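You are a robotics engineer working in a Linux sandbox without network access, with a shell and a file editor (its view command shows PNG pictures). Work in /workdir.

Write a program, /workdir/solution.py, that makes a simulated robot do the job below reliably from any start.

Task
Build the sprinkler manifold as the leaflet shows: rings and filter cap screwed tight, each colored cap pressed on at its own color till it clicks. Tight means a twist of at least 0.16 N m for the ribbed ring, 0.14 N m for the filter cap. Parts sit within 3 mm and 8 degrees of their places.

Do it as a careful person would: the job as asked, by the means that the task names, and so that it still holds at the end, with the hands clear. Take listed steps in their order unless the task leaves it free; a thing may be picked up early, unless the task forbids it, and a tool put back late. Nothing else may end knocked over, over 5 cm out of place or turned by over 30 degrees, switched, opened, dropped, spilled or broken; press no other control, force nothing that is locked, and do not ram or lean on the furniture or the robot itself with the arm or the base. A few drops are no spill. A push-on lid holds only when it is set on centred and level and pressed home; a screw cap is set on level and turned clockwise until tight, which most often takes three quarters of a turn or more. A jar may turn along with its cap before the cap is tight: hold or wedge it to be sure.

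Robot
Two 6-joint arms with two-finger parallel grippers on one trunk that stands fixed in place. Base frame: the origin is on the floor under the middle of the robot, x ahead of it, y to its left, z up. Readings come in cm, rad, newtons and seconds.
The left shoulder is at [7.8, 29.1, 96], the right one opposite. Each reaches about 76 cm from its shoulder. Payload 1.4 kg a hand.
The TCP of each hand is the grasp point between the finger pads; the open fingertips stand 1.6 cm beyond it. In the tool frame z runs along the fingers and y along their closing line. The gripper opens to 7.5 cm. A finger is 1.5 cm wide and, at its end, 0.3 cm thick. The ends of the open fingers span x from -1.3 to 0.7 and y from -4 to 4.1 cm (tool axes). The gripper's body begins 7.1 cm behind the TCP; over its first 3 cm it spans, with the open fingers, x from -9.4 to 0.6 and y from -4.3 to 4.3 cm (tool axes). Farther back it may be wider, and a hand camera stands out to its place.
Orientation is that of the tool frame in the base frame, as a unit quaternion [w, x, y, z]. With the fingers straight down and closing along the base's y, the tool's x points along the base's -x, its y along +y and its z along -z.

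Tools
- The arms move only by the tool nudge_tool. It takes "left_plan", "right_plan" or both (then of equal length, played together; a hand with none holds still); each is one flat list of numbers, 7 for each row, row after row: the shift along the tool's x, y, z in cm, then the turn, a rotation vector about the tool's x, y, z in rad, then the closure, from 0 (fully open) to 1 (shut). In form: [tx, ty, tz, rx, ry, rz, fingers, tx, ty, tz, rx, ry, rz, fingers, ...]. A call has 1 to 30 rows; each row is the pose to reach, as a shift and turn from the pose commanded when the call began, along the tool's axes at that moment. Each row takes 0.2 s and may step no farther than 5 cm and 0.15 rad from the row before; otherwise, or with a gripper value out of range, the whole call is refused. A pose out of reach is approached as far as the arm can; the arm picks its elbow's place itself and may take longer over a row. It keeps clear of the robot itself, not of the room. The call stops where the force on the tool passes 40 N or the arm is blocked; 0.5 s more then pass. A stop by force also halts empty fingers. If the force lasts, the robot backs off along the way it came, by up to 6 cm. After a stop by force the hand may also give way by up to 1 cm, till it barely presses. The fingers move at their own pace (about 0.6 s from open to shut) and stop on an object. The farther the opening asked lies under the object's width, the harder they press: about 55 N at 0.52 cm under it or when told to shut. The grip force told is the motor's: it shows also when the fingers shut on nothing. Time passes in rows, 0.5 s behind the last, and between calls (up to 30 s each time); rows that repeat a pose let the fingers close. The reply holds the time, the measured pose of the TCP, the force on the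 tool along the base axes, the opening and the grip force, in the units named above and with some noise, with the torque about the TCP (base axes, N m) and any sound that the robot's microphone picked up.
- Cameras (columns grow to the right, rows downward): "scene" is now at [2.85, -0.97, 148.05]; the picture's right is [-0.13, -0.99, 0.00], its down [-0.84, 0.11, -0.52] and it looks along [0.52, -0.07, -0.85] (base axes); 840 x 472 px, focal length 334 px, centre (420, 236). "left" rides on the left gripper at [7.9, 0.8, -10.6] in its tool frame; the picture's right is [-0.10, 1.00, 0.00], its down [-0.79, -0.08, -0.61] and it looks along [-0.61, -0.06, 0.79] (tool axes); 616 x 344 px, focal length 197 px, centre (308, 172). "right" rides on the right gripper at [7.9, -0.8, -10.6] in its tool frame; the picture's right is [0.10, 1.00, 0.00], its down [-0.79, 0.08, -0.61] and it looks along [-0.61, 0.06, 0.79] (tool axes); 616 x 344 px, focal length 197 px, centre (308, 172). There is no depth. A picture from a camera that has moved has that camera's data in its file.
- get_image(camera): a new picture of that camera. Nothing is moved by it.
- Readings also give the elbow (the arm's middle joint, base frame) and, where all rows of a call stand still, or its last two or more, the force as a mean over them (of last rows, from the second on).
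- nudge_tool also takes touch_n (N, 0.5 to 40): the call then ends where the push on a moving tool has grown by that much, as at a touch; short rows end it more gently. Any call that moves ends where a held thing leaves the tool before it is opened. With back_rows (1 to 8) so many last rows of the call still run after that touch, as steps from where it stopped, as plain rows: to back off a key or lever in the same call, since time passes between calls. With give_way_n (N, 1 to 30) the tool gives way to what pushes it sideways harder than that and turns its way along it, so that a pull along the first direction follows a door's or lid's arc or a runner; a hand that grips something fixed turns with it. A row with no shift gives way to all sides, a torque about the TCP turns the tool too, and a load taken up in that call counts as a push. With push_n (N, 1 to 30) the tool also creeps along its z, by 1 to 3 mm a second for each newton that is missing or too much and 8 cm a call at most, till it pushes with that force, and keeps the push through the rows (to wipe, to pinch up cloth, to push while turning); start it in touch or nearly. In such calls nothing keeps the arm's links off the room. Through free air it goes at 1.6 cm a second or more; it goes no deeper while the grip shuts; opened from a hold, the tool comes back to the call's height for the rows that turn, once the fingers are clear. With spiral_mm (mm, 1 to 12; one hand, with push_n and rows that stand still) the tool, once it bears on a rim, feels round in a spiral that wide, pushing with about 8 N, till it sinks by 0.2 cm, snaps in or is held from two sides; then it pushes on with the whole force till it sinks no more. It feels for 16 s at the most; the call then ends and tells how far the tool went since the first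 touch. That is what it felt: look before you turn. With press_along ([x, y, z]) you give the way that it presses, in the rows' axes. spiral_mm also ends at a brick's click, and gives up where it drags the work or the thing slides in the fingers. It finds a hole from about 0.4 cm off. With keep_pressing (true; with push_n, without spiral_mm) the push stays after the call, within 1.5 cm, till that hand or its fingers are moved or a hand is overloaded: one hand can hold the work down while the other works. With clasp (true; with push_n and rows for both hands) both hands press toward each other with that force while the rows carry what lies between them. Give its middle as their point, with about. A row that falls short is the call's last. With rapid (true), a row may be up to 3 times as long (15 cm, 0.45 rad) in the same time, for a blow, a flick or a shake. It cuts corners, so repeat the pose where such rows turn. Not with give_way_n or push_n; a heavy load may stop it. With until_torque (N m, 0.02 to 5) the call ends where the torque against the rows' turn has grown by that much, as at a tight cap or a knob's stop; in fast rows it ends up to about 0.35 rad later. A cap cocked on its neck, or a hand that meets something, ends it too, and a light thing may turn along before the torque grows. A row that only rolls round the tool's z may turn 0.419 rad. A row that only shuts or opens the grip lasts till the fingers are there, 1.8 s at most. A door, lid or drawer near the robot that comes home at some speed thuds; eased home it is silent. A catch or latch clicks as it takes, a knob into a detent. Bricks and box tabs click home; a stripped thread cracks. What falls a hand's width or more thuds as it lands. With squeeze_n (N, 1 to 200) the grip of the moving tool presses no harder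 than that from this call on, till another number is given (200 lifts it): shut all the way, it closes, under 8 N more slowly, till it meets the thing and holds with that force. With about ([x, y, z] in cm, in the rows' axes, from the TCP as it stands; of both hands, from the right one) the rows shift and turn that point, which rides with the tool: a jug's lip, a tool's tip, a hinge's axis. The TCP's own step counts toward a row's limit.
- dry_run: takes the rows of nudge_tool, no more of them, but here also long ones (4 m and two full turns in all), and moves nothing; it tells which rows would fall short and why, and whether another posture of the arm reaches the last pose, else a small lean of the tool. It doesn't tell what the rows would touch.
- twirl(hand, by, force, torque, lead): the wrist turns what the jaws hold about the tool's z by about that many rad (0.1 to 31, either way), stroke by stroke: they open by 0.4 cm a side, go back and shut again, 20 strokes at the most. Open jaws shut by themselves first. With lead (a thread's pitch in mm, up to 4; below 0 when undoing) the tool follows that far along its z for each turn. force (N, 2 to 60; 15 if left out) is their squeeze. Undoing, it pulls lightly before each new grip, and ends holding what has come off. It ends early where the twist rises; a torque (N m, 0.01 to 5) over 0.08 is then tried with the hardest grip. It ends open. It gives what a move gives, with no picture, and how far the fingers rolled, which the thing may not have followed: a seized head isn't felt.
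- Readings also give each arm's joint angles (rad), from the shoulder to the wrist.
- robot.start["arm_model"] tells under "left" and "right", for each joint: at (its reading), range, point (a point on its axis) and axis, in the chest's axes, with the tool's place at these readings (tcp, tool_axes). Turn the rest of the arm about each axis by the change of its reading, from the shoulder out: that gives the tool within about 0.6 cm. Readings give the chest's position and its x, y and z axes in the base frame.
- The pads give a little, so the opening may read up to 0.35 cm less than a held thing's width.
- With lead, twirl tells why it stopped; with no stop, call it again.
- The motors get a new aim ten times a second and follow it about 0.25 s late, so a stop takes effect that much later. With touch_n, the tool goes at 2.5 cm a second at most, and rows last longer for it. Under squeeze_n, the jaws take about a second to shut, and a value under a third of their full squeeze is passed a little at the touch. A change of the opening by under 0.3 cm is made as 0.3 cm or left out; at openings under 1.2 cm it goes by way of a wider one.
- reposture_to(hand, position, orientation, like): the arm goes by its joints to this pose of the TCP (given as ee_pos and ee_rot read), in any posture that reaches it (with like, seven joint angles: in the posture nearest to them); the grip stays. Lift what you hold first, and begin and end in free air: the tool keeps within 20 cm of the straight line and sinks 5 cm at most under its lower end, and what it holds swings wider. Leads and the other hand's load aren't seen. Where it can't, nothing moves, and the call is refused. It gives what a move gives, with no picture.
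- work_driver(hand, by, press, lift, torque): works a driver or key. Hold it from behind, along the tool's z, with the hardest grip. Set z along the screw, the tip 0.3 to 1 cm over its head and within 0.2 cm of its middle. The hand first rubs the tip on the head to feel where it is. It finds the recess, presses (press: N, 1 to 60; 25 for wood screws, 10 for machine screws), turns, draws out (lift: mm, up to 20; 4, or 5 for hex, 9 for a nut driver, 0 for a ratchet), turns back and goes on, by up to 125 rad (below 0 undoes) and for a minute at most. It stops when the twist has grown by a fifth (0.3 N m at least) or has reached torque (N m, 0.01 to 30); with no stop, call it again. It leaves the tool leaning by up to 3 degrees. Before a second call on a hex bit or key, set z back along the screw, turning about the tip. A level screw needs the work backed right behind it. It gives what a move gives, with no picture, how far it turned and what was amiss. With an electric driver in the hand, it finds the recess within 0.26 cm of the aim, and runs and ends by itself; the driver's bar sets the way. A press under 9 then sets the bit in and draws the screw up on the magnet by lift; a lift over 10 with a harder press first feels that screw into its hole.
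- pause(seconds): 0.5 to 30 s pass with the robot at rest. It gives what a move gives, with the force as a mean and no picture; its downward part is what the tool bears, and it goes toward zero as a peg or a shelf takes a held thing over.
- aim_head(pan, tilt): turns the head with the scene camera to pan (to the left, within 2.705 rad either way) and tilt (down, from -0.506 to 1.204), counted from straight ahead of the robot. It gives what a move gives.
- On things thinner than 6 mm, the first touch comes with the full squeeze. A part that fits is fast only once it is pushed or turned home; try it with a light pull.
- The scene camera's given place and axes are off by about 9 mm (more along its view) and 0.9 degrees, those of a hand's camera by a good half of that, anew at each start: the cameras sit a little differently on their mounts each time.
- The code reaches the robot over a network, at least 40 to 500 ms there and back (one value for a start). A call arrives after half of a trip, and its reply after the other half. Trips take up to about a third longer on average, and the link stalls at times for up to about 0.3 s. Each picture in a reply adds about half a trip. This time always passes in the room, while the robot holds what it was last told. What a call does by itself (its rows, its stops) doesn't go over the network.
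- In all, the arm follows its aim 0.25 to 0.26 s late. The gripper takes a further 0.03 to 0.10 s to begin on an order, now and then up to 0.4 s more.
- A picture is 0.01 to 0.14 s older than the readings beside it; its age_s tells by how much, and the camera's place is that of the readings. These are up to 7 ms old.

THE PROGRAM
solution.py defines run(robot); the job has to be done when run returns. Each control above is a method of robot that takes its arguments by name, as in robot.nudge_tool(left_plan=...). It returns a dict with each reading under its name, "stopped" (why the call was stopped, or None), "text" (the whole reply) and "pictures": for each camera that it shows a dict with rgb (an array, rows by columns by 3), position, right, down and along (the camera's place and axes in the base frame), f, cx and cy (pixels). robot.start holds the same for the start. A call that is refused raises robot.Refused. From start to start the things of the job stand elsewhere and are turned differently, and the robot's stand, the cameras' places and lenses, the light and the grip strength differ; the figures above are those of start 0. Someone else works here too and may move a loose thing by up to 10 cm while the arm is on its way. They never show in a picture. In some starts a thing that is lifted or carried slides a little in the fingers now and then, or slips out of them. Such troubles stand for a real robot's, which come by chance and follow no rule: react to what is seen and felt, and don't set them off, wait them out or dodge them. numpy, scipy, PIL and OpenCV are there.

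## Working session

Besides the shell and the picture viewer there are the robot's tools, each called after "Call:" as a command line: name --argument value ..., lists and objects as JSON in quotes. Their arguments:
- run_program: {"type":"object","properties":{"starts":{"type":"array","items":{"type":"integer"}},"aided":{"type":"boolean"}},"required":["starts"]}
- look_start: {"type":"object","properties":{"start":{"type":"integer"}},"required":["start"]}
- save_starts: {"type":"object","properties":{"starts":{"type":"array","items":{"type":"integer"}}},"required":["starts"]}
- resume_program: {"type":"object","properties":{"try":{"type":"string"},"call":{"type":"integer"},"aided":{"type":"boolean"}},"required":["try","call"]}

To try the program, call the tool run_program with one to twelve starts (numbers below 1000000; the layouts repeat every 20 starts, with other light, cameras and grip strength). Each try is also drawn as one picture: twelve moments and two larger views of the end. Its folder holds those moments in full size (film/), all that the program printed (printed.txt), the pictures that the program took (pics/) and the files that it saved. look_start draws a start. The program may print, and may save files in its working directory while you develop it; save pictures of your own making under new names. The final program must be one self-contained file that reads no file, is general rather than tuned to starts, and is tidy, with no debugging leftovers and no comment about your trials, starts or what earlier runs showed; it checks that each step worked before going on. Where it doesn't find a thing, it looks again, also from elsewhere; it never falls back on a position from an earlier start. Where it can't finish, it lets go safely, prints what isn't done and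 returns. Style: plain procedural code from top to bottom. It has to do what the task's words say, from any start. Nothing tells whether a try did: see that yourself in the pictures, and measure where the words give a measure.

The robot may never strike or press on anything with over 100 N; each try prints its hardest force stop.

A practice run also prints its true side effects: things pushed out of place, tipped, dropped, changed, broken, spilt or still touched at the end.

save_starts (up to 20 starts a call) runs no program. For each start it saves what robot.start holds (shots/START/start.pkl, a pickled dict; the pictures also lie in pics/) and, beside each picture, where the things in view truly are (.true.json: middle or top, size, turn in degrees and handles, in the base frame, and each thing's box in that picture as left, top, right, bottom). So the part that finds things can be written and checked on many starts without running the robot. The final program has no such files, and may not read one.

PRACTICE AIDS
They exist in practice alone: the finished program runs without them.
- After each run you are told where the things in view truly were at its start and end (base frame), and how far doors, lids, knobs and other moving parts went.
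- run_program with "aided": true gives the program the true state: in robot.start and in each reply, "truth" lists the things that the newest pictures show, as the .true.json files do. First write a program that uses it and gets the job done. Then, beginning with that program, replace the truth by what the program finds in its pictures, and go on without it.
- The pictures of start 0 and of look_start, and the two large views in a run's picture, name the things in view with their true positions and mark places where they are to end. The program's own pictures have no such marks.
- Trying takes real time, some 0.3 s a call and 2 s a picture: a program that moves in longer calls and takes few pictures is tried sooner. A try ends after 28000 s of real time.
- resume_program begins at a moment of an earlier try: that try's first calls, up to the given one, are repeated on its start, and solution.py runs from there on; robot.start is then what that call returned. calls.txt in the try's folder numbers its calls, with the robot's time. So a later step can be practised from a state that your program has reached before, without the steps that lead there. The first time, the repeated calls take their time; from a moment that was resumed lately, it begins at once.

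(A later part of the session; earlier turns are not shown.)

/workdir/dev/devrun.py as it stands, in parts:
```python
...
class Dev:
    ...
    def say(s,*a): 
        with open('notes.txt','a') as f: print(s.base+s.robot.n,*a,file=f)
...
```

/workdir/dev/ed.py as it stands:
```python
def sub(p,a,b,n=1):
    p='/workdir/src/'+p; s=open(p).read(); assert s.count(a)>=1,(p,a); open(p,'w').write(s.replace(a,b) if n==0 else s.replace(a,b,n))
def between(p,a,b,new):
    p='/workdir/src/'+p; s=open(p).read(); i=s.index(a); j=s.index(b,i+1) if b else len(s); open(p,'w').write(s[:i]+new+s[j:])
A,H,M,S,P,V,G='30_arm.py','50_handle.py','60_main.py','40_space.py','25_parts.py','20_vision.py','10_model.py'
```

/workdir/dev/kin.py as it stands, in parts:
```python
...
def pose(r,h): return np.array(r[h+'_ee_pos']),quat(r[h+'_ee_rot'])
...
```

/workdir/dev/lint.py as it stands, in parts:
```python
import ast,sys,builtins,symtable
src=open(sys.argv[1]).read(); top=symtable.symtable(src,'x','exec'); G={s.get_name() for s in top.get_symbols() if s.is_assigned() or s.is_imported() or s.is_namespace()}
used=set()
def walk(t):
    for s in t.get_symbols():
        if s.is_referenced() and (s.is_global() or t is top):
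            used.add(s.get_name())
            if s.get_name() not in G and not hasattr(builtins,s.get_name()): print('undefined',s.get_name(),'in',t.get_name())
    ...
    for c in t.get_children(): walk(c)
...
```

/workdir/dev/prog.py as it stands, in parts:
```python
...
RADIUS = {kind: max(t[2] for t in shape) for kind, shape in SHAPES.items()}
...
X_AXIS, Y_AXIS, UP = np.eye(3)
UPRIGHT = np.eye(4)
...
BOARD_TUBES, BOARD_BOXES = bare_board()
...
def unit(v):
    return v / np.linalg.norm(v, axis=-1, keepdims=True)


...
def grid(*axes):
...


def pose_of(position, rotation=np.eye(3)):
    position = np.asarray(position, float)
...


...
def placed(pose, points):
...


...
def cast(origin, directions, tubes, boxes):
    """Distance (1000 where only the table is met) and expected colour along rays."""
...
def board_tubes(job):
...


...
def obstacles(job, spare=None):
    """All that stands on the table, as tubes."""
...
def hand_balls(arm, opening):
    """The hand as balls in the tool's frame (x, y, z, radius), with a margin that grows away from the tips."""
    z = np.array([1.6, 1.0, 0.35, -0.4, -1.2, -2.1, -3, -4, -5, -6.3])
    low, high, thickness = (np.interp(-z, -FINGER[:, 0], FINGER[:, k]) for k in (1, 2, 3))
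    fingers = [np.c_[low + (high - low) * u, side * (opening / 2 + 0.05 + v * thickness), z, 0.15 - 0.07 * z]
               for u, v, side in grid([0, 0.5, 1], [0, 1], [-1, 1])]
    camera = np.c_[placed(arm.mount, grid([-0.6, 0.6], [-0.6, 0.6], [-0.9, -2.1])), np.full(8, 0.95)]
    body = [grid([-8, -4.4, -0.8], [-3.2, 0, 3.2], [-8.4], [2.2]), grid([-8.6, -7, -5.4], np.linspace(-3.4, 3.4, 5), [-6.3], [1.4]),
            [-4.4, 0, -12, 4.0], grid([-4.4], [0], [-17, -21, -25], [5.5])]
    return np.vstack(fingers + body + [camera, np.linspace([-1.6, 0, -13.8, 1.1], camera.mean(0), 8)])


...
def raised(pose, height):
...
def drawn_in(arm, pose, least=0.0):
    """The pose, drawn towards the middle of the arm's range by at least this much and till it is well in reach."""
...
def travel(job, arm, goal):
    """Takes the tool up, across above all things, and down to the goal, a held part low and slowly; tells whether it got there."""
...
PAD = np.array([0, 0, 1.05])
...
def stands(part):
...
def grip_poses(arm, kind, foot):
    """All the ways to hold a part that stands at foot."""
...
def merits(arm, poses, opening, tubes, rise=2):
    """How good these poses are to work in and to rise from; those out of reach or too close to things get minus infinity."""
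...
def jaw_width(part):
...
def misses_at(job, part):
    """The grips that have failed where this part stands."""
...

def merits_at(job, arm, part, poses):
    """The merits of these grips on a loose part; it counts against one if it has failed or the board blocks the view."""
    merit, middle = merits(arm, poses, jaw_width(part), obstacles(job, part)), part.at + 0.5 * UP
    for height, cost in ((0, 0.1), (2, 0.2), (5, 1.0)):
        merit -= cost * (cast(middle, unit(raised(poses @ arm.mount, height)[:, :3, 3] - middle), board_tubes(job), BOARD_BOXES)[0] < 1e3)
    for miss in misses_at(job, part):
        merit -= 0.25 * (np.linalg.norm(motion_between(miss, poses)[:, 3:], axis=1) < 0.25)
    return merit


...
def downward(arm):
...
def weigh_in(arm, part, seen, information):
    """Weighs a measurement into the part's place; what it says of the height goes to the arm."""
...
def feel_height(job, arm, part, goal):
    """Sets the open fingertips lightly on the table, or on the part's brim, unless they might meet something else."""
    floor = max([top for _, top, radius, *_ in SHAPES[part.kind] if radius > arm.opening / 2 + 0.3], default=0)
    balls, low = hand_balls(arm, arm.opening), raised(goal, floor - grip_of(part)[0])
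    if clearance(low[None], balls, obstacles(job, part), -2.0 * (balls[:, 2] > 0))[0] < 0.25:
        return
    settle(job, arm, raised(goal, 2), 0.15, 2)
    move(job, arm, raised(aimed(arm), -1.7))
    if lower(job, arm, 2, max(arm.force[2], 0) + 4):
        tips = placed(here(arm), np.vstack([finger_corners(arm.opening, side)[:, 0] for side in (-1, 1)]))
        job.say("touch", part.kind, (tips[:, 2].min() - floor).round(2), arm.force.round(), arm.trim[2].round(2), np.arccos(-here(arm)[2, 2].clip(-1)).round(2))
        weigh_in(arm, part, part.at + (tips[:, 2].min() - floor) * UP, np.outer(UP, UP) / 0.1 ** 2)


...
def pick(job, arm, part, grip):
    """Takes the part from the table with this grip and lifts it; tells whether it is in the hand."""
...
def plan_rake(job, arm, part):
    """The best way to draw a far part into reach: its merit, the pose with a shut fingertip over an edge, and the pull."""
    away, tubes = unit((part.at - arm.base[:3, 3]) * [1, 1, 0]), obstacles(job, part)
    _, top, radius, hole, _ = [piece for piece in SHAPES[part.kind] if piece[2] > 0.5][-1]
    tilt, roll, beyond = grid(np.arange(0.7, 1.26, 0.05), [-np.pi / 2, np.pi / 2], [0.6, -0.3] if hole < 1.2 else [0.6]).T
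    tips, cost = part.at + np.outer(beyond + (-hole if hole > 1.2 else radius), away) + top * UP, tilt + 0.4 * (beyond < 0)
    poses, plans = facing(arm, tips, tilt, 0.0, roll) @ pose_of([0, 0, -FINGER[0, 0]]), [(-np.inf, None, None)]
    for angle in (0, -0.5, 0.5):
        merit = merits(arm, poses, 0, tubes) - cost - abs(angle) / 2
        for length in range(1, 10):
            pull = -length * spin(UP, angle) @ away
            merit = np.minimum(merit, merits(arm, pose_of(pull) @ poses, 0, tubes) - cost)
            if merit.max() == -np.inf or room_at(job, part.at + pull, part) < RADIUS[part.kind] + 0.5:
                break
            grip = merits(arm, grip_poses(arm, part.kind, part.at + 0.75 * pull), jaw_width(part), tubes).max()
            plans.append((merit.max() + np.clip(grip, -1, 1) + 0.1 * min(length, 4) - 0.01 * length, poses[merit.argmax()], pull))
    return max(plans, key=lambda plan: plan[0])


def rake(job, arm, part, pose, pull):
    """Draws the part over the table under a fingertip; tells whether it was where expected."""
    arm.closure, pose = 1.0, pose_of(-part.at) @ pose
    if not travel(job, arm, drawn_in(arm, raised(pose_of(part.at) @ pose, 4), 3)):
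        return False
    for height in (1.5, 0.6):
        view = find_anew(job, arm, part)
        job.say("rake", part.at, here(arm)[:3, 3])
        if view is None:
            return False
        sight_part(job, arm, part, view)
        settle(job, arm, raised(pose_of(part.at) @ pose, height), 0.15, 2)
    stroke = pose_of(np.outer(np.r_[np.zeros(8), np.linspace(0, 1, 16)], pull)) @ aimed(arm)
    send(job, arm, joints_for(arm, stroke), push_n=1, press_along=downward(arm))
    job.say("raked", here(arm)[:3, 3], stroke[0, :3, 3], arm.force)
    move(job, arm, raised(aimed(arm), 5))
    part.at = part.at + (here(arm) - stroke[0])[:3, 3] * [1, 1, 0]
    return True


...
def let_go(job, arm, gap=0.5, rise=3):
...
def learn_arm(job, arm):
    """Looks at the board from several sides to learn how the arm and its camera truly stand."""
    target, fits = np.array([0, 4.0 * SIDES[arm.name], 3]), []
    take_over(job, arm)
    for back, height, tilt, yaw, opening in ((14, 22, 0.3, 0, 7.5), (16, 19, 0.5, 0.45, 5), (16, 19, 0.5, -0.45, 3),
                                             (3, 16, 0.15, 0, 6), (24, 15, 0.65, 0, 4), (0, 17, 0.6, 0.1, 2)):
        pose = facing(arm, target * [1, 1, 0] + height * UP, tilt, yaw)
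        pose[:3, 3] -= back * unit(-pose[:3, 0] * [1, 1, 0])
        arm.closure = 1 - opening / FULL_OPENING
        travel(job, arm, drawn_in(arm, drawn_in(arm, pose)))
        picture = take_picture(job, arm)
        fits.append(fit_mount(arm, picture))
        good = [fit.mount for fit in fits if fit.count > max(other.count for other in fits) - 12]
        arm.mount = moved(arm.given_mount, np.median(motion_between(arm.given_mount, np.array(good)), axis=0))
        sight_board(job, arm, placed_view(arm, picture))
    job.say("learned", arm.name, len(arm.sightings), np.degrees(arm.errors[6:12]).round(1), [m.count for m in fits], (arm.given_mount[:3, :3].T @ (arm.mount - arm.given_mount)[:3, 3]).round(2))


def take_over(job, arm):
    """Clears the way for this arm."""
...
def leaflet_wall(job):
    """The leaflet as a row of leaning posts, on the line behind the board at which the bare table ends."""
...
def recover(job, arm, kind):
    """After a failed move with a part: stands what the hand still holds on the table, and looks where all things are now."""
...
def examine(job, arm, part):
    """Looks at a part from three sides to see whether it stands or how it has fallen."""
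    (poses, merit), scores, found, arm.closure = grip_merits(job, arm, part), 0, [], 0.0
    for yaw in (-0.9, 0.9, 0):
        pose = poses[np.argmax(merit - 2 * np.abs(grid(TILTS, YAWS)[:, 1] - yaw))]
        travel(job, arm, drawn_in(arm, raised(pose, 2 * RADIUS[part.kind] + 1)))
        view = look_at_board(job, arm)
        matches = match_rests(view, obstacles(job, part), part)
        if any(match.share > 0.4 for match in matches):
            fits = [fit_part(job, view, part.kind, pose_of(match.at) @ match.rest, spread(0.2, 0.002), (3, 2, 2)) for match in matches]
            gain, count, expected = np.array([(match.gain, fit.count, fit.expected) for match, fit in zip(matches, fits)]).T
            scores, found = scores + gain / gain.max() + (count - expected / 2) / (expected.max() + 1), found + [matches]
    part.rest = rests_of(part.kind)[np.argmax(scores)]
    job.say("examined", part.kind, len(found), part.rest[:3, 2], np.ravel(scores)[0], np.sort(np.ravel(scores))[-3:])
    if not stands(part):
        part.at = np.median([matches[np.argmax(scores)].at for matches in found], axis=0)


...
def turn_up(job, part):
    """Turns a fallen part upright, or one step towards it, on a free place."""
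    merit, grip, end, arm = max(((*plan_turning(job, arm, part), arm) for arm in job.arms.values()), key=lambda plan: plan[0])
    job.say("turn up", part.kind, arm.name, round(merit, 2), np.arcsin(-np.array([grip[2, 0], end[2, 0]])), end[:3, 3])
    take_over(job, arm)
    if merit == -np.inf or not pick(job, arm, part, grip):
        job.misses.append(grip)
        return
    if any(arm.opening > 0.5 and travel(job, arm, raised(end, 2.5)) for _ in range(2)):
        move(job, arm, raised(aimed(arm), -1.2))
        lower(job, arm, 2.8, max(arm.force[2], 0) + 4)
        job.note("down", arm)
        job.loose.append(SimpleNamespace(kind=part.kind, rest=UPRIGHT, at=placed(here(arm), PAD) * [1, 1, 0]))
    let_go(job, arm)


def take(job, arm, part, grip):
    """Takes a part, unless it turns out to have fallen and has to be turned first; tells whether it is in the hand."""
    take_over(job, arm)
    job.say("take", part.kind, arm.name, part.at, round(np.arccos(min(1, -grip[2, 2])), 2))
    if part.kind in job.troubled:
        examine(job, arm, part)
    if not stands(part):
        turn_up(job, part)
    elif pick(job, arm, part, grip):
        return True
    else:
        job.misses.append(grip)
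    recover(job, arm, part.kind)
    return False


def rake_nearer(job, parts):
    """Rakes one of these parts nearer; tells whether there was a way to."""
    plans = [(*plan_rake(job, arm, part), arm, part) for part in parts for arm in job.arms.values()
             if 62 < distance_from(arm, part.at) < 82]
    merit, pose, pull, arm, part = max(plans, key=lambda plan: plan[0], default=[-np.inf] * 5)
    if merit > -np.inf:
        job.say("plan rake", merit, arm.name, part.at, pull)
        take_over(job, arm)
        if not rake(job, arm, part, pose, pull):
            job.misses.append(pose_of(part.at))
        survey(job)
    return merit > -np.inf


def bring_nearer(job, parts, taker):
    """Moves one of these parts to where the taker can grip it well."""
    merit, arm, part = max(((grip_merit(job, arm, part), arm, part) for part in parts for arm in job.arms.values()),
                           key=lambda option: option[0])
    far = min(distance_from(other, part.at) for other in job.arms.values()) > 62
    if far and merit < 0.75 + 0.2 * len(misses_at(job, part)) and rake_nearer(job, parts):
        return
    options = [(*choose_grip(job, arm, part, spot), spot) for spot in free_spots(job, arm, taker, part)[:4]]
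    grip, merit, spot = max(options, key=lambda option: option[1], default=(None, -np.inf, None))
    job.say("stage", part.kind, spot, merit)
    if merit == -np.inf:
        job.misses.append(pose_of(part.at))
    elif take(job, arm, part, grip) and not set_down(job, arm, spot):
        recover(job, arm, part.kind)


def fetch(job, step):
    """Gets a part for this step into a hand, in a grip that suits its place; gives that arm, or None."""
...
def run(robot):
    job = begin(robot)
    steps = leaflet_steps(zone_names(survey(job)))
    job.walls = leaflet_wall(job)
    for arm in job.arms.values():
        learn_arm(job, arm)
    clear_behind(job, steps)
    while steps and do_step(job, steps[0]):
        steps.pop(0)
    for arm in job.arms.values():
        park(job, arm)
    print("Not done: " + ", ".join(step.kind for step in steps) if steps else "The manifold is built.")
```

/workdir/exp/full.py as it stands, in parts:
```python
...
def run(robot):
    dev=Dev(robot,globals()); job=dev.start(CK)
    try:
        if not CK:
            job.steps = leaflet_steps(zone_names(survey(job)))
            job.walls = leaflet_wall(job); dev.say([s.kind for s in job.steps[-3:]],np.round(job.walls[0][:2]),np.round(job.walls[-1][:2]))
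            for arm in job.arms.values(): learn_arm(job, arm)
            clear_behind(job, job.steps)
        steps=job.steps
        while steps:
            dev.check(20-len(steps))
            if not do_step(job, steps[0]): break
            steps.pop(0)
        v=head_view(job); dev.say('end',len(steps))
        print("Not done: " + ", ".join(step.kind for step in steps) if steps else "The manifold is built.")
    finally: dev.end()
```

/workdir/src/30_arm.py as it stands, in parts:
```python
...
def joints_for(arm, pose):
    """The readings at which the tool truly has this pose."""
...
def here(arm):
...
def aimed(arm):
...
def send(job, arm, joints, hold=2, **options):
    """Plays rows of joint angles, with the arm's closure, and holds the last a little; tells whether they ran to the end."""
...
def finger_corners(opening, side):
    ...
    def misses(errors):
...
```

```bash
cd /workdir/dev && python3 - <<'E'
from ed import *
H='50_handle.py'; A='30_arm.py'; M='60_main.py'; S='40_space.py'
sub(S,"camera = np.c_[placed(arm.mount, grid(","camera = np.c_[placed(arm.given_mount, grid(")
sub(H,'''def merits_at(job, arm, part, poses):
''','''def is_hidden(job, arm, poses, point):
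    """Tells for these poses of the tool whether the board hides the point from the hand's camera."""
    return cast(point, unit((poses @ arm.mount)[:, :3, 3] - point), board_tubes(job), BOARD_BOXES)[0] < 1e3


def merits_at(job, arm, part, poses):
''')
sub(H,'''    merit, middle = merits(arm, poses, jaw_width(part), obstacles(job, part)), part.at + 0.5 * UP
''','''    merit = merits(arm, poses, jaw_width(part), obstacles(job, part))
''')
sub(H,'''        merit -= cost * (cast(middle, unit(raised(poses @ arm.mount, height)[:, :3, 3] - middle), board_tubes(job), BOARD_BOXES)[0] < 1e3)
''','''        merit -= cost * is_hidden(job, arm, raised(poses, height), part.at + 0.5 * UP)
''')
sub(H,'''        tips = placed(here(arm), np.vstack([finger_corners(arm.opening, side)[:, 0] for side in (-1, 1)]))
        job.say("touch", part.kind, (tips[:, 2].min() - floor).round(2), arm.force.round(), arm.trim[2].round(2), np.arccos(-here(arm)[2, 2].clip(-1)).round(2))
        weigh_in(arm, part, part.at + (tips[:, 2].min() - floor) * UP, np.outer(UP, UP) / 0.1 ** 2)
''','''        gap = placed(here(arm), np.vstack([finger_corners(arm.opening, side)[:, 0] for side in (-1, 1)]))[:, 2].min() - floor
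        job.say("touch", part.kind, gap.round(2), arm.force.round(), arm.trim[2].round(2), np.arccos(-here(arm)[2, 2].clip(-1)).round(2))
        if gap < 1.2:
            weigh_in(arm, part, part.at + gap * UP, np.outer(UP, UP) / 0.1 ** 2)
''')
sub(H,'''    for angle in (0, -0.5, 0.5):
        merit = merits(arm, poses, 0, tubes) - cost - abs(angle) / 2
''','''    now = merits(arm, grip_poses(arm, part.kind, part.at), jaw_width(part), tubes).max() - 0.2 * len(misses_at(job, part))
    for angle in (0, -0.5, 0.5):
        merit = merits(arm, poses, 0, tubes) - cost - abs(angle) / 2
''')
sub(H,'''            plans.append((merit.max() + np.clip(grip, -1, 1) + 0.1 * min(length, 4) - 0.01 * length, poses[merit.argmax()], pull))
''','''            if grip >= now + 0.15:
                plans.append((merit.max() + np.clip(grip, -1, 1) + 0.1 * min(length, 4) - 0.01 * length, poses[merit.argmax()], pull))
''')
sub(H,'''    stroke = pose_of(np.outer(np.r_[np.zeros(8), np.linspace(0, 1, 16)], pull)) @ aimed(arm)
    send(job, arm, joints_for(arm, stroke), push_n=1, press_along=downward(arm))
''','''    # The tool creeps along its fingers till it bears, so the stroke also takes back that way.
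    stroke = pose_of(np.outer(np.r_[np.zeros(8), np.linspace(0, 1, 16)], pull - 1.2 * pose[:3, 2] * [1, 1, 0])) @ aimed(arm)
    send(job, arm, joints_for(arm, stroke), push_n=1)
''')
sub(M,'''        travel(job, arm, drawn_in(arm, raised(pose, 2 * RADIUS[part.kind] + 1)))
''','''        lifted = np.array([drawn_in(arm, raised(pose, 2 * RADIUS[part.kind] + height)) for height in range(1, 10)])
        front = part.at - (RADIUS[part.kind] + 1) * unit(-pose[:3, 0] * [1, 1, 0])
        travel(job, arm, lifted[np.argmin(np.r_[is_hidden(job, arm, lifted[:-1], front), False])])
''')
sub(M,'''    """Turns a fallen part upright, or one step towards it, on a free place."""
''','''    """Turns a fallen part upright, or one step towards it, on a free place; tells whether there was a way to try."""
''')
sub(M,'''    take_over(job, arm)
    if merit == -np.inf or not pick(job, arm, part, grip):
        job.misses.append(grip)
        return
''','''    if merit == -np.inf:
        return False
    take_over(job, arm)
    if not pick(job, arm, part, grip):
        job.misses.append(grip)
        return True
''')
sub(M,'''at=placed(here(arm), PAD) * [1, 1, 0]))
    let_go(job, arm)
''','''at=placed(here(arm), PAD) * [1, 1, 0]))
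    let_go(job, arm)
    return True
''')
between(M,'def take(job','def rake_nearer','''def may_have_fallen(job, part):
    """Tells whether a part, of a kind with which something has gone wrong, has been missed or is not where it first stood."""
    displaced = np.linalg.norm(job.first_places - part.at, axis=1).min() > 1
    return part.kind in job.troubled and (displaced or misses_at(job, part))


def take(job, arm, part, grip):
    """Takes a part, unless it turns out to have fallen and has to be turned first; tells whether it is in the hand."""
    take_over(job, arm)
    job.say("take", part.kind, arm.name, part.at, round(np.arccos(min(1, -grip[2, 2])), 2))
    place = part.at
    if may_have_fallen(job, part):
        examine(job, arm, part)
    if stands(part) or not turn_up(job, part):
        part.at, part.rest = place, UPRIGHT
        if pick(job, arm, part, grip):
            return True
        job.misses.append(grip)
    recover(job, arm, part.kind)
    return False


''')
sub(M,'''    job.walls = leaflet_wall(job)
''','''    job.walls, job.first_places = leaflet_wall(job), np.array([np.zeros(3)] + [part.at for part in job.loose])
''')
E
cd /workdir && sed -i 's/job.walls = leaflet_wall(job); dev.say/job.walls = leaflet_wall(job); job.first_places=np.array([np.zeros(3)] + [part.at for part in job.loose]); dev.say/' exp/full.py && python3 build.py exp/full.py && python3 dev/lint.py dev/prog.py | grep -v "unused local"; grep -n "def take" -A18 src/60_main.py | head -30; cat dev/ed.py
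```

```text
unused ['SLATE', 'run']
long [1511]
43:def take_over(job, arm):
44-    """Clears the way for this arm."""
45-    for other in job.arms.values():
46-        if other is not arm:
47-            park(job, other)
48-
49-
50-def is_bare(bare, places):
51-    cells = np.rint((places[..., :2] - [TABLE_X[0], TABLE_Y[0]]) / CELL).astype(int)
52-    return bare[cells[..., 0].clip(0, len(TABLE_X) - 1), cells[..., 1].clip(0, len(TABLE_Y) - 1)]
53-
54-
55-def survey(job):
56-    """Brings the bare cells of the table and the list of loose parts up to date by a picture of the head; gives that."""
57-    view, tubes = head_view(job), board_tubes(job)
58-    _, wood, job.bare = survey_table(table_mask(view, tubes))
59-    surroundings = cv2.morphologyEx(np.uint8(~wood_like(view.rgb, wood)), cv2.MORPH_OPEN, np.ones((33, 33)))
60-    table = SimpleNamespace(**{**vars(view), "hidden": cv2.dilate(surroundings, np.ones((5, 5)))})
61-    front = TABLE_X[np.argmax(job.bare.mean(1) > 0.5)]
--
231:def take(job, arm, part, grip):
232-    """Takes a part, unless it turns out to have fallen and has to be turned first; tells whether it is in the hand."""
233-    take_over(job, arm)
234-    job.say("take", part.kind, arm.name, part.at, round(np.arccos(min(1, -grip[2, 2])), 2))
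235-    place = part.at
236-    if may_have_fallen(job, part):
237-        examine(job, arm, part)
238-    if stands(part) or not turn_up(job, part):
239-        part.at, part.rest = place, UPRIGHT
240-        if pick(job, arm, part, grip):
def sub(p,a,b,n=1):
    p='/workdir/src/'+p; s=open(p).read(); assert s.count(a)>=1,(p,a); open(p,'w').write(s.replace(a,b) if n==0 else s.replace(a,b,n))
def between(p,a,b,new):
    p='/workdir/src/'+p; s=open(p).read(); i=s.index(a); j=s.index(b,i+1) if b else len(s); open(p,'w').write(s[:i]+new+s[j:])
A,H,M,S,P,V,G='30_arm.py','50_handle.py','60_main.py','40_space.py','25_parts.py','20_vision.py','10_model.py'
```

Call:
run_program --starts '[412,413,414,415,416,417,418,419,429,420,421,422]'

```text
start 412: the program ran to its end; ended at 1354 s after 650 calls; force stops 1, the hardest at 40 N; side effects: none; picture: runs/052_start412/film.png
truly, at the start (base frame, cm): valve diaphragm middle [38.1, -5.3, 74.8], turned 44.0 degrees; valve spring middle [44.2, -5.2, 74.8], turned 76.0 degrees; valve bonnet middle [72.5, 1.2, 75.3], turned 27.0 degrees; solenoid coil middle [51.8, -60.3, 75.5], turned 169.0 degrees; valve diaphragm middle [48.5, 19.9, 74.8], turned -21.0 degrees; valve spring middle [32.0, -41.8, 74.8], turned -90.0 degrees; valve bonnet middle [35.7, -13.7, 75.3], turned 77.0 degrees; solenoid coil middle [38.1, -45.4, 75.5], turned -81.0 degrees; valve diaphragm middle [49.7, -3.9, 74.8], turned -74.0 degrees; valve bonnet middle [63.8, -1.4, 75.3], turned -22.0 degrees; solenoid coil middle [57.4, -71.7, 75.5], turned 43.0 degrees; filter screen middle [48.2, 10.3, 76.8], turned -2.0 degrees; ribbed ring middle [43.3, -58.7, 74.7], turned -114.0 degrees; red zone cap middle [38.5, -28.2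, 74.7], turned 53.0 degrees; ribbed ring middle [59.3, -58.8, 74.7], turned -161.0 degrees; blue zone cap middle [38.1, -50.2, 74.7], turned 23.0 degrees
truly, at the end (base frame, cm): valve bonnet middle [70.7, 2.0, 75.3], turned 27.0 degrees; solenoid coil middle [51.8, -60.3, 75.5], turned 169.0 degrees; valve diaphragm middle [53.9, -42.4, 80.0], turned -116.0 degrees; valve bonnet middle [54.0, -25.0, 80.9], turned 52.0 degrees; solenoid coil middle [38.1, -45.4, 75.5], turned -81.0 degrees; valve spring middle [53.9, -42.3, 80.4], turned 64.0 degrees; valve bonnet middle [54.0, -33.6, 80.9], turned -54.0 degrees; solenoid coil middle [57.4, -71.7, 75.5], turned 43.0 degrees; filter screen middle [54.1, -16.0, 79.0], turned -29.0 degrees; ribbed ring middle [43.3, -58.7, 74.7], turned -114.0 degrees; red zone cap middle [38.5, -28.2, 74.7], turned 53.0 degrees; ribbed ring middle [59.3, -58.8, 74.7], turned -161.0 degrees; blue zone cap middle [38.1, -50.2, 74.7], turned 23.0 degrees; ribbed ring middle [74.6, -59.2, 74.7], turned 86.0 degrees; yellow zone cap middle [33.2, -29.5, 74.7], turned -54.0 degrees; filter cap middle [53.9, 3.7, 75.5], turned 114.0 degrees
Not done: bonnet, filter cap, ring, ring, ring, coil, coil, coil, red cap, blue cap, yellow cap
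wall 853 cpu 55 t 1352.0

start 413: the program ran to its end; ended at 1909 s after 1077 calls; force stops 0; side effects: none; picture: runs/052_start413/film.png
truly, at the start (base frame, cm): valve diaphragm middle [45.4, 29.7, 74.8], turned 129.0 degrees; valve spring middle [31.6, -6.2, 74.8], turned 27.0 degrees; valve bonnet middle [66.0, 33.9, 75.3], turned 155.0 degrees; solenoid coil middle [62.8, -50.9, 75.5], turned 158.0 degrees; valve diaphragm middle [59.8, 14.8, 74.8], turned -50.0 degrees; valve spring middle [33.8, -10.8, 74.8], turned -34.0 degrees; valve bonnet middle [38.1, 2.8, 75.3], turned 92.0 degrees; solenoid coil middle [55.2, -48.7, 75.5], turned 11.0 degrees; valve diaphragm middle [67.2, 4.9, 74.8], turned -82.0 degrees; valve spring middle [33.0, -18.5, 74.8], turned 50.0 degrees; valve bonnet middle [42.4, 37.4, 75.3], turned -85.0 degrees; solenoid coil middle [64.6, -16.4, 75.5], turned 106.0 degrees; filter screen middle [55.6, 22.6, 76.8], turned -82.0 degrees; ribbed ring middle [44.0, -50.5, 74.7], turned 97.0 degrees; red zone cap middle [35.1, -38.7, 74.7], turned -175.0 degrees; ribbed ring middle [46.1, -41.7, 74.7], turned -95.0 degrees
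truly, at the end (base frame, cm): valve bonnet middle [54.0, -27.4, 80.9], turned 65.0 degrees; solenoid coil middle [48.0, -18.7, 80.3], turned -169.0 degrees; valve bonnet middle [53.9, -10.0, 80.9], turned 69.0 degrees; solenoid coil middle [48.0, -10.0, 80.3], turned 56.0 degrees; valve bonnet middle [54.0, -18.7, 80.9], turned -179.0 degrees; solenoid coil middle [48.0, -27.3, 80.3], turned 108.0 degrees; filter screen middle [54.0, -1.1, 79.0], turned -108.0 degrees; ribbed ring middle [54.0, -18.7, 80.2], turned 144.0 degrees; red zone cap middle [48.0, -10.0, 82.6], turned -134.0 degrees; ribbed ring middle [54.0, -10.0, 80.1], turned -85.0 degrees; blue zone cap middle [48.0, -18.7, 82.6], turned -125.0 degrees; ribbed ring middle [54.0, -27.4, 80.1], turned -115.0 degrees; yellow zone cap middle [48.0, -27.4, 82.6], turned -36.0 degrees; filter cap middle [54.0, -1.0, 80.8], turned -108.0 degrees
The manifold is built.
wall 1394 cpu 52 t 1908.8

start 414: the program ran to its end; ended at 3237 s after 2049 calls; force stops 0; side effects: none; picture: runs/052_start414/film.png
truly, at the start (base frame, cm): valve diaphragm middle [43.2, 16.2, 74.8], turned -160.0 degrees; valve spring middle [21.0, -6.7, 74.8], turned -67.0 degrees; valve bonnet middle [61.2, 19.4, 75.3], turned 147.0 degrees; solenoid coil middle [28.0, -28.2, 75.5], turned 8.0 degrees; valve diaphragm middle [26.9, 31.6, 74.8], turned -56.0 degrees; valve spring middle [26.6, -6.3, 74.8], turned 22.0 degrees; valve bonnet middle [30.3, 19.0, 75.3], turned -53.0 degrees; solenoid coil middle [48.2, -50.0, 75.5], turned 81.0 degrees; valve diaphragm middle [48.9, 24.2, 74.8], turned -68.0 degrees; valve spring middle [56.6, -7.2, 74.8], turned -113.0 degrees; valve bonnet middle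 [40.8, 31.2, 75.3], turned 60.0 degrees; solenoid coil middle [53.8, -28.0, 75.5], turned -174.0 degrees; filter screen middle [56.0, 10.1, 76.8], turned -82.0 degrees; ribbed ring middle [32.3, -40.4, 74.7], turned 38.0 degrees; red zone cap middle [23.2, -12.7, 74.7], turned -138.0 degrees; ribbed ring middle [43.4, -35.4, 74.7], turned -43.0 degrees
truly, at the end (base frame, cm): valve bonnet middle [44.0, -22.4, 80.9], turned -3.0 degrees; solenoid coil middle [38.0, -22.4, 80.3], turned 46.0 degrees; valve bonnet middle [44.0, -13.8, 80.9], turned -111.0 degrees; solenoid coil middle [38.0, -5.1, 80.3], turned 146.0 degrees; valve bonnet middle [44.0, -5.0, 80.9], turned 16.0 degrees; solenoid coil middle [38.0, -13.7, 80.3], turned -148.0 degrees; ribbed ring middle [44.0, -22.4, 80.2], turned 67.0 degrees; red zone cap middle [38.0, -5.0, 82.6], turned -139.0 degrees; ribbed ring middle [44.0, -13.7, 80.1], turned -40.0 degrees; blue zone cap middle [38.0, -13.7, 82.6], turned 123.0 degrees; ribbed ring middle [44.0, -5.0, 80.2], turned -159.0 degrees; yellow zone cap middle [38.0, -22.4, 82.6], turned -125.0 degrees; filter cap middle [44.0, 4.0, 80.8], turned 116.0 degrees
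The manifold is built.
wall 2570 cpu 60 t 3236.5

start 415: the program ran to its end; ended at 1760 s after 924 calls; force stops 0; side effects: sv coil0 on the floor; picture: runs/052_start415/film.png
truly, at the start (base frame, cm): valve diaphragm middle [32.8, -5.3, 74.8], turned -25.0 degrees; valve spring middle [44.3, 0.1, 74.8], turned -130.0 degrees; valve bonnet middle [33.6, 15.7, 75.3], turned 106.0 degrees; solenoid coil middle [26.1, -64.8, 75.5], turned -79.0 degrees; valve diaphragm middle [27.1, -24.7, 74.8], turned -127.0 degrees; valve spring middle [29.1, 0.9, 74.8], turned -116.0 degrees; valve bonnet middle [50.9, 4.3, 75.3], turned 102.0 degrees; solenoid coil middle [34.4, -62.9, 75.5], turned -99.0 degrees; valve diaphragm middle [56.9, 12.9, 74.8], turned 154.0 degrees; valve spring middle [25.1, -46.9, 74.8], turned -109.0 degrees; valve bonnet middle [26.1, -17.9, 75.3], turned -93.0 degrees; solenoid coil middle [31.9, -73.3, 75.5], turned -128.0 degrees; filter screen middle [53.6, -6.8, 76.8], turned -135.0 degrees; ribbed ring middle [26.4, -57.0, 74.7], turned 68.0 degrees; red zone cap middle [36.8, -52.5, 74.7], turned -96.0 degrees; ribbed ring middle [45.8, -55.9, 74.7], turned -97.0 degrees
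truly, at the end (base frame, cm): valve bonnet middle [44.1, -33.7, 80.9], turned 41.0 degrees; valve bonnet middle [44.1, -42.4, 80.9], turned 48.0 degrees; solenoid coil middle [38.1, -25.0, 80.3], turned -43.0 degrees; valve bonnet middle [43.9, -25.0, 80.9], turned -120.0 degrees; solenoid coil middle [38.0, -33.8, 80.3], turned -80.0 degrees; ribbed ring middle [44.0, -25.0, 80.1], turned 104.0 degrees; red zone cap middle [36.8, -52.5, 74.7], turned -96.0 degrees; ribbed ring middle [44.0, -33.7, 80.1], turned -102.0 degrees; blue zone cap middle [31.7, -50.7, 74.7], turned -94.0 degrees; ribbed ring middle [44.0, -42.4, 80.1], turned -1.0 degrees; yellow zone cap middle [28.7, -41.4, 74.7], turned -133.0 degrees; filter cap middle [44.0, -16.0, 80.8], turned 69.0 degrees
Not done: coil, red cap, blue cap, yellow cap
wall 1295 cpu 52 t 1759.6

start 416: the program ran to its end; ended at 838 s after 388 calls; force stops 0; side effects: none; picture: runs/052_start416/film.png
truly, at the start (base frame, cm): valve diaphragm middle [70.4, -0.3, 74.8], turned 74.0 degrees; valve spring middle [71.9, -24.9, 74.8], turned -78.0 degrees; valve bonnet middle [71.8, 19.1, 75.3], turned 99.0 degrees; solenoid coil middle [36.8, -30.4, 75.5], turned -83.0 degrees; valve diaphragm middle [70.5, 6.8, 74.8], turned 5.0 degrees; valve spring middle [41.3, -43.5, 74.8], turned 159.0 degrees; valve bonnet middle [56.5, 9.0, 75.3], turned -112.0 degrees; solenoid coil middle [35.3, -52.2, 75.5], turned 55.0 degrees; valve diaphragm middle [40.0, 24.3, 74.8], turned -75.0 degrees; valve spring middle [36.9, -35.6, 74.8], turned 99.0 degrees; valve bonnet middle [41.0, -0.4, 75.3], turned 10.0 degrees; solenoid coil middle [57.1, -51.3, 75.5], turned 168.0 degrees; filter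 screen middle [34.7, 7.7, 76.8], turned 65.0 degrees; ribbed ring middle [41.5, -49.5, 74.7], turned -90.0 degrees; red zone cap middle [32.1, -35.8, 74.7], turned -141.0 degrees; ribbed ring middle [50.0, -49.4, 74.7], turned 134.0 degrees
truly, at the end (base frame, cm): valve diaphragm middle [70.4, -0.3, 74.8], turned 74.0 degrees; valve spring middle [71.9, -24.9, 74.8], turned -78.0 degrees; valve bonnet middle [71.8, 19.1, 75.3], turned 99.0 degrees; solenoid coil middle [36.8, -30.4, 75.5], turned -83.0 degrees; valve diaphragm middle [54.0, -28.6, 80.0], turned -69.0 degrees; valve spring middle [41.3, -43.5, 74.8], turned 159.0 degrees; valve bonnet middle [56.5, 9.0, 75.3], turned -112.0 degrees; solenoid coil middle [35.3, -52.2, 75.5], turned 55.0 degrees; valve diaphragm middle [54.0, -20.0, 80.0], turned -149.0 degrees; valve spring middle [36.9, -35.6, 74.8], turned 99.0 degrees; valve bonnet middle [41.0, -0.4, 75.3], turned 10.0 degrees; solenoid coil middle [57.1, -51.3, 75.5], turned 168.0 degrees; filter screen middle [54.0, -10.9, 79.0], turned 35.0 degrees; ribbed ring middle [41.5, -49.5, 74.7], turned -90.0 degrees; red zone cap middle [32.1, -35.8, 74.7], turned -141.0 degrees; ribbed ring middle [50.0, -49.4, 74.7], turned 134.0 degrees
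Not done: diaphragm, spring, spring, spring, bonnet, bonnet, bonnet, filter cap, ring, ring, ring, coil, coil, coil, red cap, blue cap, yellow cap
wall 494 cpu 51 t 836.4

start 417: the program ran to its end; ended at 2430 s after 1174 calls; force stops 0; side effects: none; picture: runs/052_start417/film.png
truly, at the start (base frame, cm): valve diaphragm middle [34.6, 3.9, 74.8], turned 5.0 degrees; valve spring middle [68.9, 5.3, 74.8], turned 162.0 degrees; valve diaphragm middle [37.0, -9.2, 74.8], turned -47.0 degrees; valve spring middle [61.3, 9.4, 74.8], turned 102.0 degrees; valve bonnet middle [37.5, 31.1, 75.3], turned 37.0 degrees; solenoid coil middle [76.0, -43.3, 75.5], turned 150.0 degrees; valve diaphragm middle [37.5, 14.2, 74.8], turned -151.0 degrees; valve spring middle [45.8, -49.0, 74.8], turned -71.0 degrees; valve bonnet middle [44.9, 14.5, 75.3], turned 49.0 degrees; solenoid coil middle [66.9, -40.8, 75.5], turned -93.0 degrees; filter screen middle [49.1, 23.5, 76.8], turned 21.0 degrees; ribbed ring middle [46.8, -38.3, 74.7], turned -74.0 degrees; red zone cap middle [37.9, -21.0, 74.7], turned -145.0 degrees; ribbed ring middle [50.9, -54.6, 74.7], turned -179.0 degrees; blue zone cap middle [35.6, -29.7, 74.7], turned 44.0 degrees; ribbed ring middle [59.0, -39.0, 74.7], turned -100.0 degrees
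truly, at the end (base frame, cm): valve bonnet middle [54.0, -27.4, 80.9], turned 145.0 degrees; solenoid coil middle [48.0, -18.8, 80.3], turned -24.0 degrees; valve bonnet middle [54.0, -18.7, 80.9], turned -39.0 degrees; solenoid coil middle [74.0, -44.4, 75.3], turned -150.0 degrees; valve bonnet middle [54.1, -10.0, 80.9], turned 23.0 degrees; solenoid coil middle [48.1, -10.0, 80.3], turned -58.0 degrees; ribbed ring middle [54.0, -18.7, 80.2], turned -63.0 degrees; red zone cap middle [37.9, -21.0, 74.7], turned -145.0 degrees; ribbed ring middle [54.0, -27.4, 80.2], turned -161.0 degrees; blue zone cap middle [35.6, -29.7, 74.7], turned 44.0 degrees; ribbed ring middle [54.0, -10.0, 80.1], turned -98.0 degrees; yellow zone cap middle [34.6, -33.6, 74.7], turned 0.0 degrees; filter cap middle [54.0, -1.0, 80.8], turned -65.0 degrees
Not done: coil, red cap, blue cap, yellow cap
wall 1671 cpu 81 t 2428.8

start 418: the program ran to its end; ended at 2288 s after 1284 calls; force stops 0; side effects: none; picture: runs/052_start418/film.png
truly, at the start (base frame, cm): valve diaphragm middle [31.9, 6.4, 74.8], turned -83.0 degrees; valve spring middle [59.6, 0.2, 74.8], turned 98.0 degrees; valve bonnet middle [49.8, 18.7, 75.3], turned 76.0 degrees; solenoid coil middle [68.6, -37.4, 75.5], turned 73.0 degrees; valve diaphragm middle [56.9, 16.0, 74.8], turned -93.0 degrees; valve spring middle [36.3, -0.9, 74.8], turned 46.0 degrees; valve bonnet middle [46.7, 9.9, 75.3], turned 175.0 degrees; solenoid coil middle [37.1, -22.9, 75.5], turned 53.0 degrees; valve diaphragm middle [37.8, 14.6, 74.8], turned -133.0 degrees; valve spring middle [36.0, -5.8, 74.8], turned 180.0 degrees; valve bonnet middle [41.7, 21.5, 75.3], turned 104.0 degrees; solenoid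 coil middle [32.7, -47.5, 75.5], turned 137.0 degrees; filter screen middle [56.1, 24.0, 76.8], turned -91.0 degrees; ribbed ring middle [42.1, -49.7, 74.7], turned -106.0 degrees; red zone cap middle [38.9, -32.8, 74.7], turned -103.0 degrees; ribbed ring middle [57.2, -46.9, 74.7], turned -105.0 degrees
truly, at the end (base frame, cm): valve bonnet middle [54.0, -32.3, 80.9], turned -4.0 degrees; solenoid coil middle [48.0, -32.4, 80.3], turned 72.0 degrees; valve bonnet middle [54.0, -14.9, 80.9], turned 148.0 degrees; solenoid coil middle [47.9, -23.7, 80.3], turned 49.0 degrees; valve bonnet middle [54.0, -23.6, 80.9], turned 54.0 degrees; solenoid coil middle [48.0, -15.0, 80.3], turned -171.0 degrees; filter screen middle [54.1, -6.1, 79.0], turned -122.0 degrees; ribbed ring middle [54.0, -15.0, 80.1], turned -89.0 degrees; red zone cap middle [48.0, -15.0, 82.6], turned -82.0 degrees; ribbed ring middle [54.0, -23.7, 80.1], turned -107.0 degrees; blue zone cap middle [48.0, -23.7, 82.6], turned 129.0 degrees; ribbed ring middle [54.0, -32.4, 80.1], turned -45.0 degrees; yellow zone cap middle [48.0, -32.4, 82.6], turned -164.0 degrees; filter cap middle [54.0, -6.0, 80.8], turned 37.0 degrees
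The manifold is built.
wall 1667 cpu 65 t 2287.6

start 419: the program ran to its end; ended at 1807 s after 1129 calls; force stops 0; side effects: none; picture: runs/052_start419/film.png
truly, at the start (base frame, cm): valve diaphragm middle [35.3, 10.2, 74.8], turned -23.0 degrees; valve spring middle [65.6, -13.7, 74.8], turned 18.0 degrees; valve bonnet middle [32.8, 17.6, 75.3], turned -99.0 degrees; solenoid coil middle [64.1, -32.5, 75.5], turned -101.0 degrees; valve diaphragm middle [53.0, 12.5, 74.8], turned 138.0 degrees; valve spring middle [39.0, -12.7, 74.8], turned 177.0 degrees; valve bonnet middle [62.0, 9.1, 75.3], turned 27.0 degrees; solenoid coil middle [35.5, -48.1, 75.5], turned -16.0 degrees; valve diaphragm middle [49.2, 23.7, 74.8], turned 109.0 degrees; valve spring middle [33.6, -27.4, 74.8], turned -123.0 degrees; valve bonnet middle [39.2, 29.3, 75.3], turned 87.0 degrees; solenoid coil middle [42.1, -54.9, 75.5], turned 114.0 degrees; filter screen middle [71.6, 8.5, 76.8], turned 96.0 degrees; ribbed ring middle [42.6, -40.3, 74.7], turned 94.0 degrees; red zone cap middle [38.3, -19.9, 74.7], turned 105.0 degrees; ribbed ring middle [51.1, -40.7, 74.7], turned 27.0 degrees
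truly, at the end (base frame, cm): valve bonnet middle [54.0, -10.1, 80.9], turned -139.0 degrees; solenoid coil middle [48.1, -27.4, 80.3], turned -96.0 degrees; valve bonnet middle [53.9, -27.4, 80.9], turned -42.0 degrees; solenoid coil middle [48.0, -18.8, 80.3], turned 35.0 degrees; valve bonnet middle [53.9, -18.7, 80.9], turned 5.0 degrees; solenoid coil middle [48.0, -10.0, 80.3], turned 176.0 degrees; ribbed ring middle [54.0, -10.0, 80.1], turned 102.0 degrees; red zone cap middle [48.0, -10.0, 82.6], turned 112.0 degrees; ribbed ring middle [54.0, -18.7, 80.1], turned 34.0 degrees; blue zone cap middle [48.0, -18.7, 82.6], turned 48.0 degrees; ribbed ring middle [54.0, -27.4, 80.1], turned -70.0 degrees; yellow zone cap middle [48.0, -27.4, 82.6], turned -16.0 degrees; filter cap middle [54.0, -1.0, 80.8], turned -148.0 degrees
The manifold is built.
wall 1436 cpu 54 t 1806.8

start 429: the program ran to its end; ended at 2046 s after 1262 calls; force stops 0; side effects: none; picture: runs/052_start429/film.png
truly, at the start (base frame, cm): valve diaphragm middle [72.0, -11.5, 74.8], turned -97.0 degrees; valve spring middle [72.9, -19.3, 74.8], turned 48.0 degrees; valve bonnet middle [40.2, -14.9, 75.3], turned -127.0 degrees; solenoid coil middle [72.6, -25.4, 75.5], turned -21.0 degrees; valve diaphragm middle [45.2, 19.3, 74.8], turned 125.0 degrees; valve spring middle [40.6, -2.2, 74.8], turned 14.0 degrees; valve bonnet middle [44.5, 30.6, 75.3], turned 152.0 degrees; solenoid coil middle [71.7, -58.6, 75.5], turned -93.0 degrees; valve diaphragm middle [49.6, 10.0, 74.8], turned 128.0 degrees; valve spring middle [43.3, -25.7, 74.8], turned -75.0 degrees; valve bonnet middle [53.3, 18.7, 75.3], turned 133.0 degrees; solenoid coil middle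 [44.0, -54.8, 75.5], turned 115.0 degrees; filter screen middle [49.7, 4.2, 76.8], turned -15.0 degrees; ribbed ring middle [46.0, -44.2, 74.7], turned -92.0 degrees; red zone cap middle [38.3, -38.0, 74.7], turned -90.0 degrees; ribbed ring middle [54.2, -48.1, 74.7], turned -71.0 degrees
truly, at the end (base frame, cm): valve bonnet middle [59.0, -15.1, 80.9], turned -135.0 degrees; solenoid coil middle [52.9, -32.4, 80.3], turned -30.0 degrees; valve bonnet middle [59.0, -23.7, 80.9], turned 77.0 degrees; solenoid coil middle [53.1, -23.7, 80.3], turned -61.0 degrees; valve bonnet middle [58.9, -32.4, 80.9], turned 65.0 degrees; solenoid coil middle [52.9, -15.0, 80.3], turned 166.0 degrees; filter screen middle [59.0, -6.1, 79.0], turned -32.0 degrees; ribbed ring middle [59.0, -23.7, 80.2], turned -80.0 degrees; red zone cap middle [53.0, -15.0, 82.6], turned -58.0 degrees; ribbed ring middle [59.0, -15.0, 80.2], turned -43.0 degrees; blue zone cap middle [53.0, -23.7, 82.6], turned -151.0 degrees; ribbed ring middle [59.0, -32.4, 80.1], turned -143.0 degrees; yellow zone cap middle [53.0, -32.4, 82.6], turned 21.0 degrees; filter cap middle [59.0, -6.0, 80.8], turned 44.0 degrees
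The manifold is built.
wall 1556 cpu 66 t 2046.0

start 420: the program ran to its end; ended at 1975 s after 1204 calls; force stops 0; side effects: none; picture: runs/052_start420/film.png
truly, at the start (base frame, cm): valve diaphragm middle [48.3, 21.3, 74.8], turned 151.0 degrees; valve spring middle [35.2, 12.6, 74.8], turned 22.0 degrees; valve bonnet middle [35.8, -0.4, 75.3], turned 65.0 degrees; solenoid coil middle [34.4, -10.7, 75.5], turned 156.0 degrees; valve diaphragm middle [49.3, 14.0, 74.8], turned -108.0 degrees; valve spring middle [66.4, -21.6, 74.8], turned 136.0 degrees; valve bonnet middle [77.0, 25.1, 75.3], turned -143.0 degrees; solenoid coil middle [40.4, -51.7, 75.5], turned 128.0 degrees; valve diaphragm middle [58.6, 28.9, 74.8], turned -154.0 degrees; valve spring middle [38.8, -25.1, 74.8], turned -170.0 degrees; valve bonnet middle [77.0, 13.8, 75.3], turned 40.0 degrees; solenoid coil middle [57.9, -39.7, 75.5], turned -153.0 degrees; filter screen middle [64.8, 15.5, 76.8], turned 4.0 degrees; ribbed ring middle [42.7, -42.1, 74.7], turned 164.0 degrees; red zone cap middle [34.3, -25.2, 74.7], turned -141.0 degrees; ribbed ring middle [57.5, -51.6, 74.7], turned -29.0 degrees
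truly, at the end (base frame, cm): valve bonnet middle [54.0, -10.1, 80.9], turned 41.0 degrees; solenoid coil middle [48.0, -18.7, 80.3], turned 136.0 degrees; valve bonnet middle [54.0, -18.8, 80.9], turned 150.0 degrees; solenoid coil middle [48.0, -10.1, 80.3], turned -174.0 degrees; valve bonnet middle [54.0, -27.5, 80.9], turned -40.0 degrees; solenoid coil middle [48.0, -27.4, 80.3], turned -137.0 degrees; ribbed ring middle [54.0, -10.0, 80.2], turned -166.0 degrees; red zone cap middle [48.0, -10.0, 82.6], turned -133.0 degrees; ribbed ring middle [54.0, -18.7, 80.1], turned -30.0 degrees; blue zone cap middle [48.0, -18.7, 82.6], turned -83.0 degrees; ribbed ring middle [54.0, -27.4, 80.1], turned 112.0 degrees; yellow zone cap middle [48.0, -27.4, 82.6], turned -4.0 degrees; filter cap middle [54.0, -1.0, 80.8], turned -132.0 degrees
The manifold is built.
wall 1470 cpu 72 t 1974.9

start 421: the program ran to its end; ended at 2170 s after 1329 calls; force stops 0; side effects: none; picture: runs/052_start421/film.png
truly, at the start (base frame, cm): valve diaphragm middle [63.1, 9.0, 74.8], turned 147.0 degrees; valve spring middle [37.8, 7.9, 74.8], turned -148.0 degrees; valve bonnet middle [45.5, 23.2, 75.3], turned -24.0 degrees; solenoid coil middle [34.9, -43.4, 75.5], turned -77.0 degrees; valve diaphragm middle [39.5, -21.8, 74.8], turned -54.0 degrees; valve spring middle [57.3, 6.5, 74.8], turned 19.0 degrees; valve bonnet middle [36.1, -9.3, 75.3], turned -140.0 degrees; solenoid coil middle [61.1, -58.7, 75.5], turned -134.0 degrees; valve diaphragm middle [53.8, 29.3, 74.8], turned -167.0 degrees; valve spring middle [66.5, -9.4, 74.8], turned -119.0 degrees; valve bonnet middle [48.7, 11.7, 75.3], turned -26.0 degrees; solenoid coil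 middle [44.5, -50.6, 75.5], turned -133.0 degrees; filter screen middle [52.9, 4.2, 76.8], turned -10.0 degrees; ribbed ring middle [46.4, -42.2, 74.7], turned 47.0 degrees; red zone cap middle [37.5, -37.8, 74.7], turned 7.0 degrees; ribbed ring middle [54.4, -51.2, 74.7], turned 109.0 degrees
truly, at the end (base frame, cm): valve bonnet middle [53.9, -32.4, 80.9], turned -107.0 degrees; solenoid coil middle [48.0, -15.0, 80.3], turned -34.0 degrees; valve bonnet middle [53.9, -15.0, 80.9], turned -156.0 degrees; solenoid coil middle [47.9, -32.4, 80.3], turned -107.0 degrees; valve bonnet middle [53.9, -23.7, 80.9], turned -61.0 degrees; solenoid coil middle [48.0, -23.7, 80.3], turned -97.0 degrees; filter screen middle [54.0, -5.9, 79.0], turned -20.0 degrees; ribbed ring middle [54.0, -15.0, 80.1], turned 55.0 degrees; red zone cap middle [48.0, -15.0, 82.6], turned 39.0 degrees; ribbed ring middle [54.0, -23.7, 80.1], turned 107.0 degrees; blue zone cap middle [48.0, -23.7, 82.6], turned 86.0 degrees; ribbed ring middle [54.0, -32.4, 80.1], turned 164.0 degrees; yellow zone cap middle [48.0, -32.4, 82.6], turned -47.0 degrees; filter cap middle [54.0, -6.0, 80.8], turned -124.0 degrees
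The manifold is built.
wall 1675 cpu 62 t 2169.5

start 422: the program ran to its end; ended at 2286 s after 1201 calls; force stops 0; side effects: none; picture: runs/052_start422/film.png
truly, at the start (base frame, cm): valve diaphragm middle [40.6, -3.2, 74.8], turned -132.0 degrees; valve spring middle [49.5, 14.4, 74.8], turned 177.0 degrees; valve bonnet middle [47.3, 41.6, 75.3], turned -176.0 degrees; solenoid coil middle [49.9, -45.6, 75.5], turned 178.0 degrees; valve diaphragm middle [69.1, 22.4, 74.8], turned -139.0 degrees; valve spring middle [48.3, 20.7, 74.8], turned -114.0 degrees; valve bonnet middle [56.6, 35.8, 75.3], turned -112.0 degrees; solenoid coil middle [58.2, -45.0, 75.5], turned -78.0 degrees; valve diaphragm middle [57.3, 15.6, 74.8], turned -119.0 degrees; valve spring middle [73.3, -24.6, 74.8], turned 145.0 degrees; valve bonnet middle [44.9, 30.2, 75.3], turned 15.0 degrees; solenoid coil middle [75.2, -47.1, 75.5], turned -22.0 degrees; filter screen middle [69.0, 15.1, 76.8], turned 3.0 degrees; ribbed ring middle [43.1, -37.9, 74.7], turned -109.0 degrees; red zone cap middle [43.9, -26.5, 74.7], turned -12.0 degrees; ribbed ring middle [57.3, -36.9, 74.7], turned -91.0 degrees
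truly, at the end (base frame, cm): valve bonnet middle [59.0, -5.0, 80.9], turned 136.0 degrees; solenoid coil middle [53.0, -13.7, 80.3], turned -144.0 degrees; valve bonnet middle [58.9, -22.4, 80.9], turned 167.0 degrees; solenoid coil middle [53.0, -5.0, 80.3], turned -34.0 degrees; valve bonnet middle [59.0, -13.7, 80.9], turned -65.0 degrees; solenoid coil middle [53.0, -22.4, 80.3], turned 11.0 degrees; ribbed ring middle [59.0, -13.7, 80.2], turned -89.0 degrees; red zone cap middle [53.0, -5.0, 82.6], turned 11.0 degrees; ribbed ring middle [59.0, -5.0, 80.1], turned -81.0 degrees; blue zone cap middle [53.0, -13.7, 82.6], turned 1.0 degrees; ribbed ring middle [59.0, -22.4, 80.2], turned 19.0 degrees; yellow zone cap middle [53.0, -22.4, 82.6], turned -97.0 degrees; filter cap middle [59.0, 4.0, 80.8], turned -151.0 degrees
The manifold is built.
wall 1657 cpu 53 t 2284.9
```

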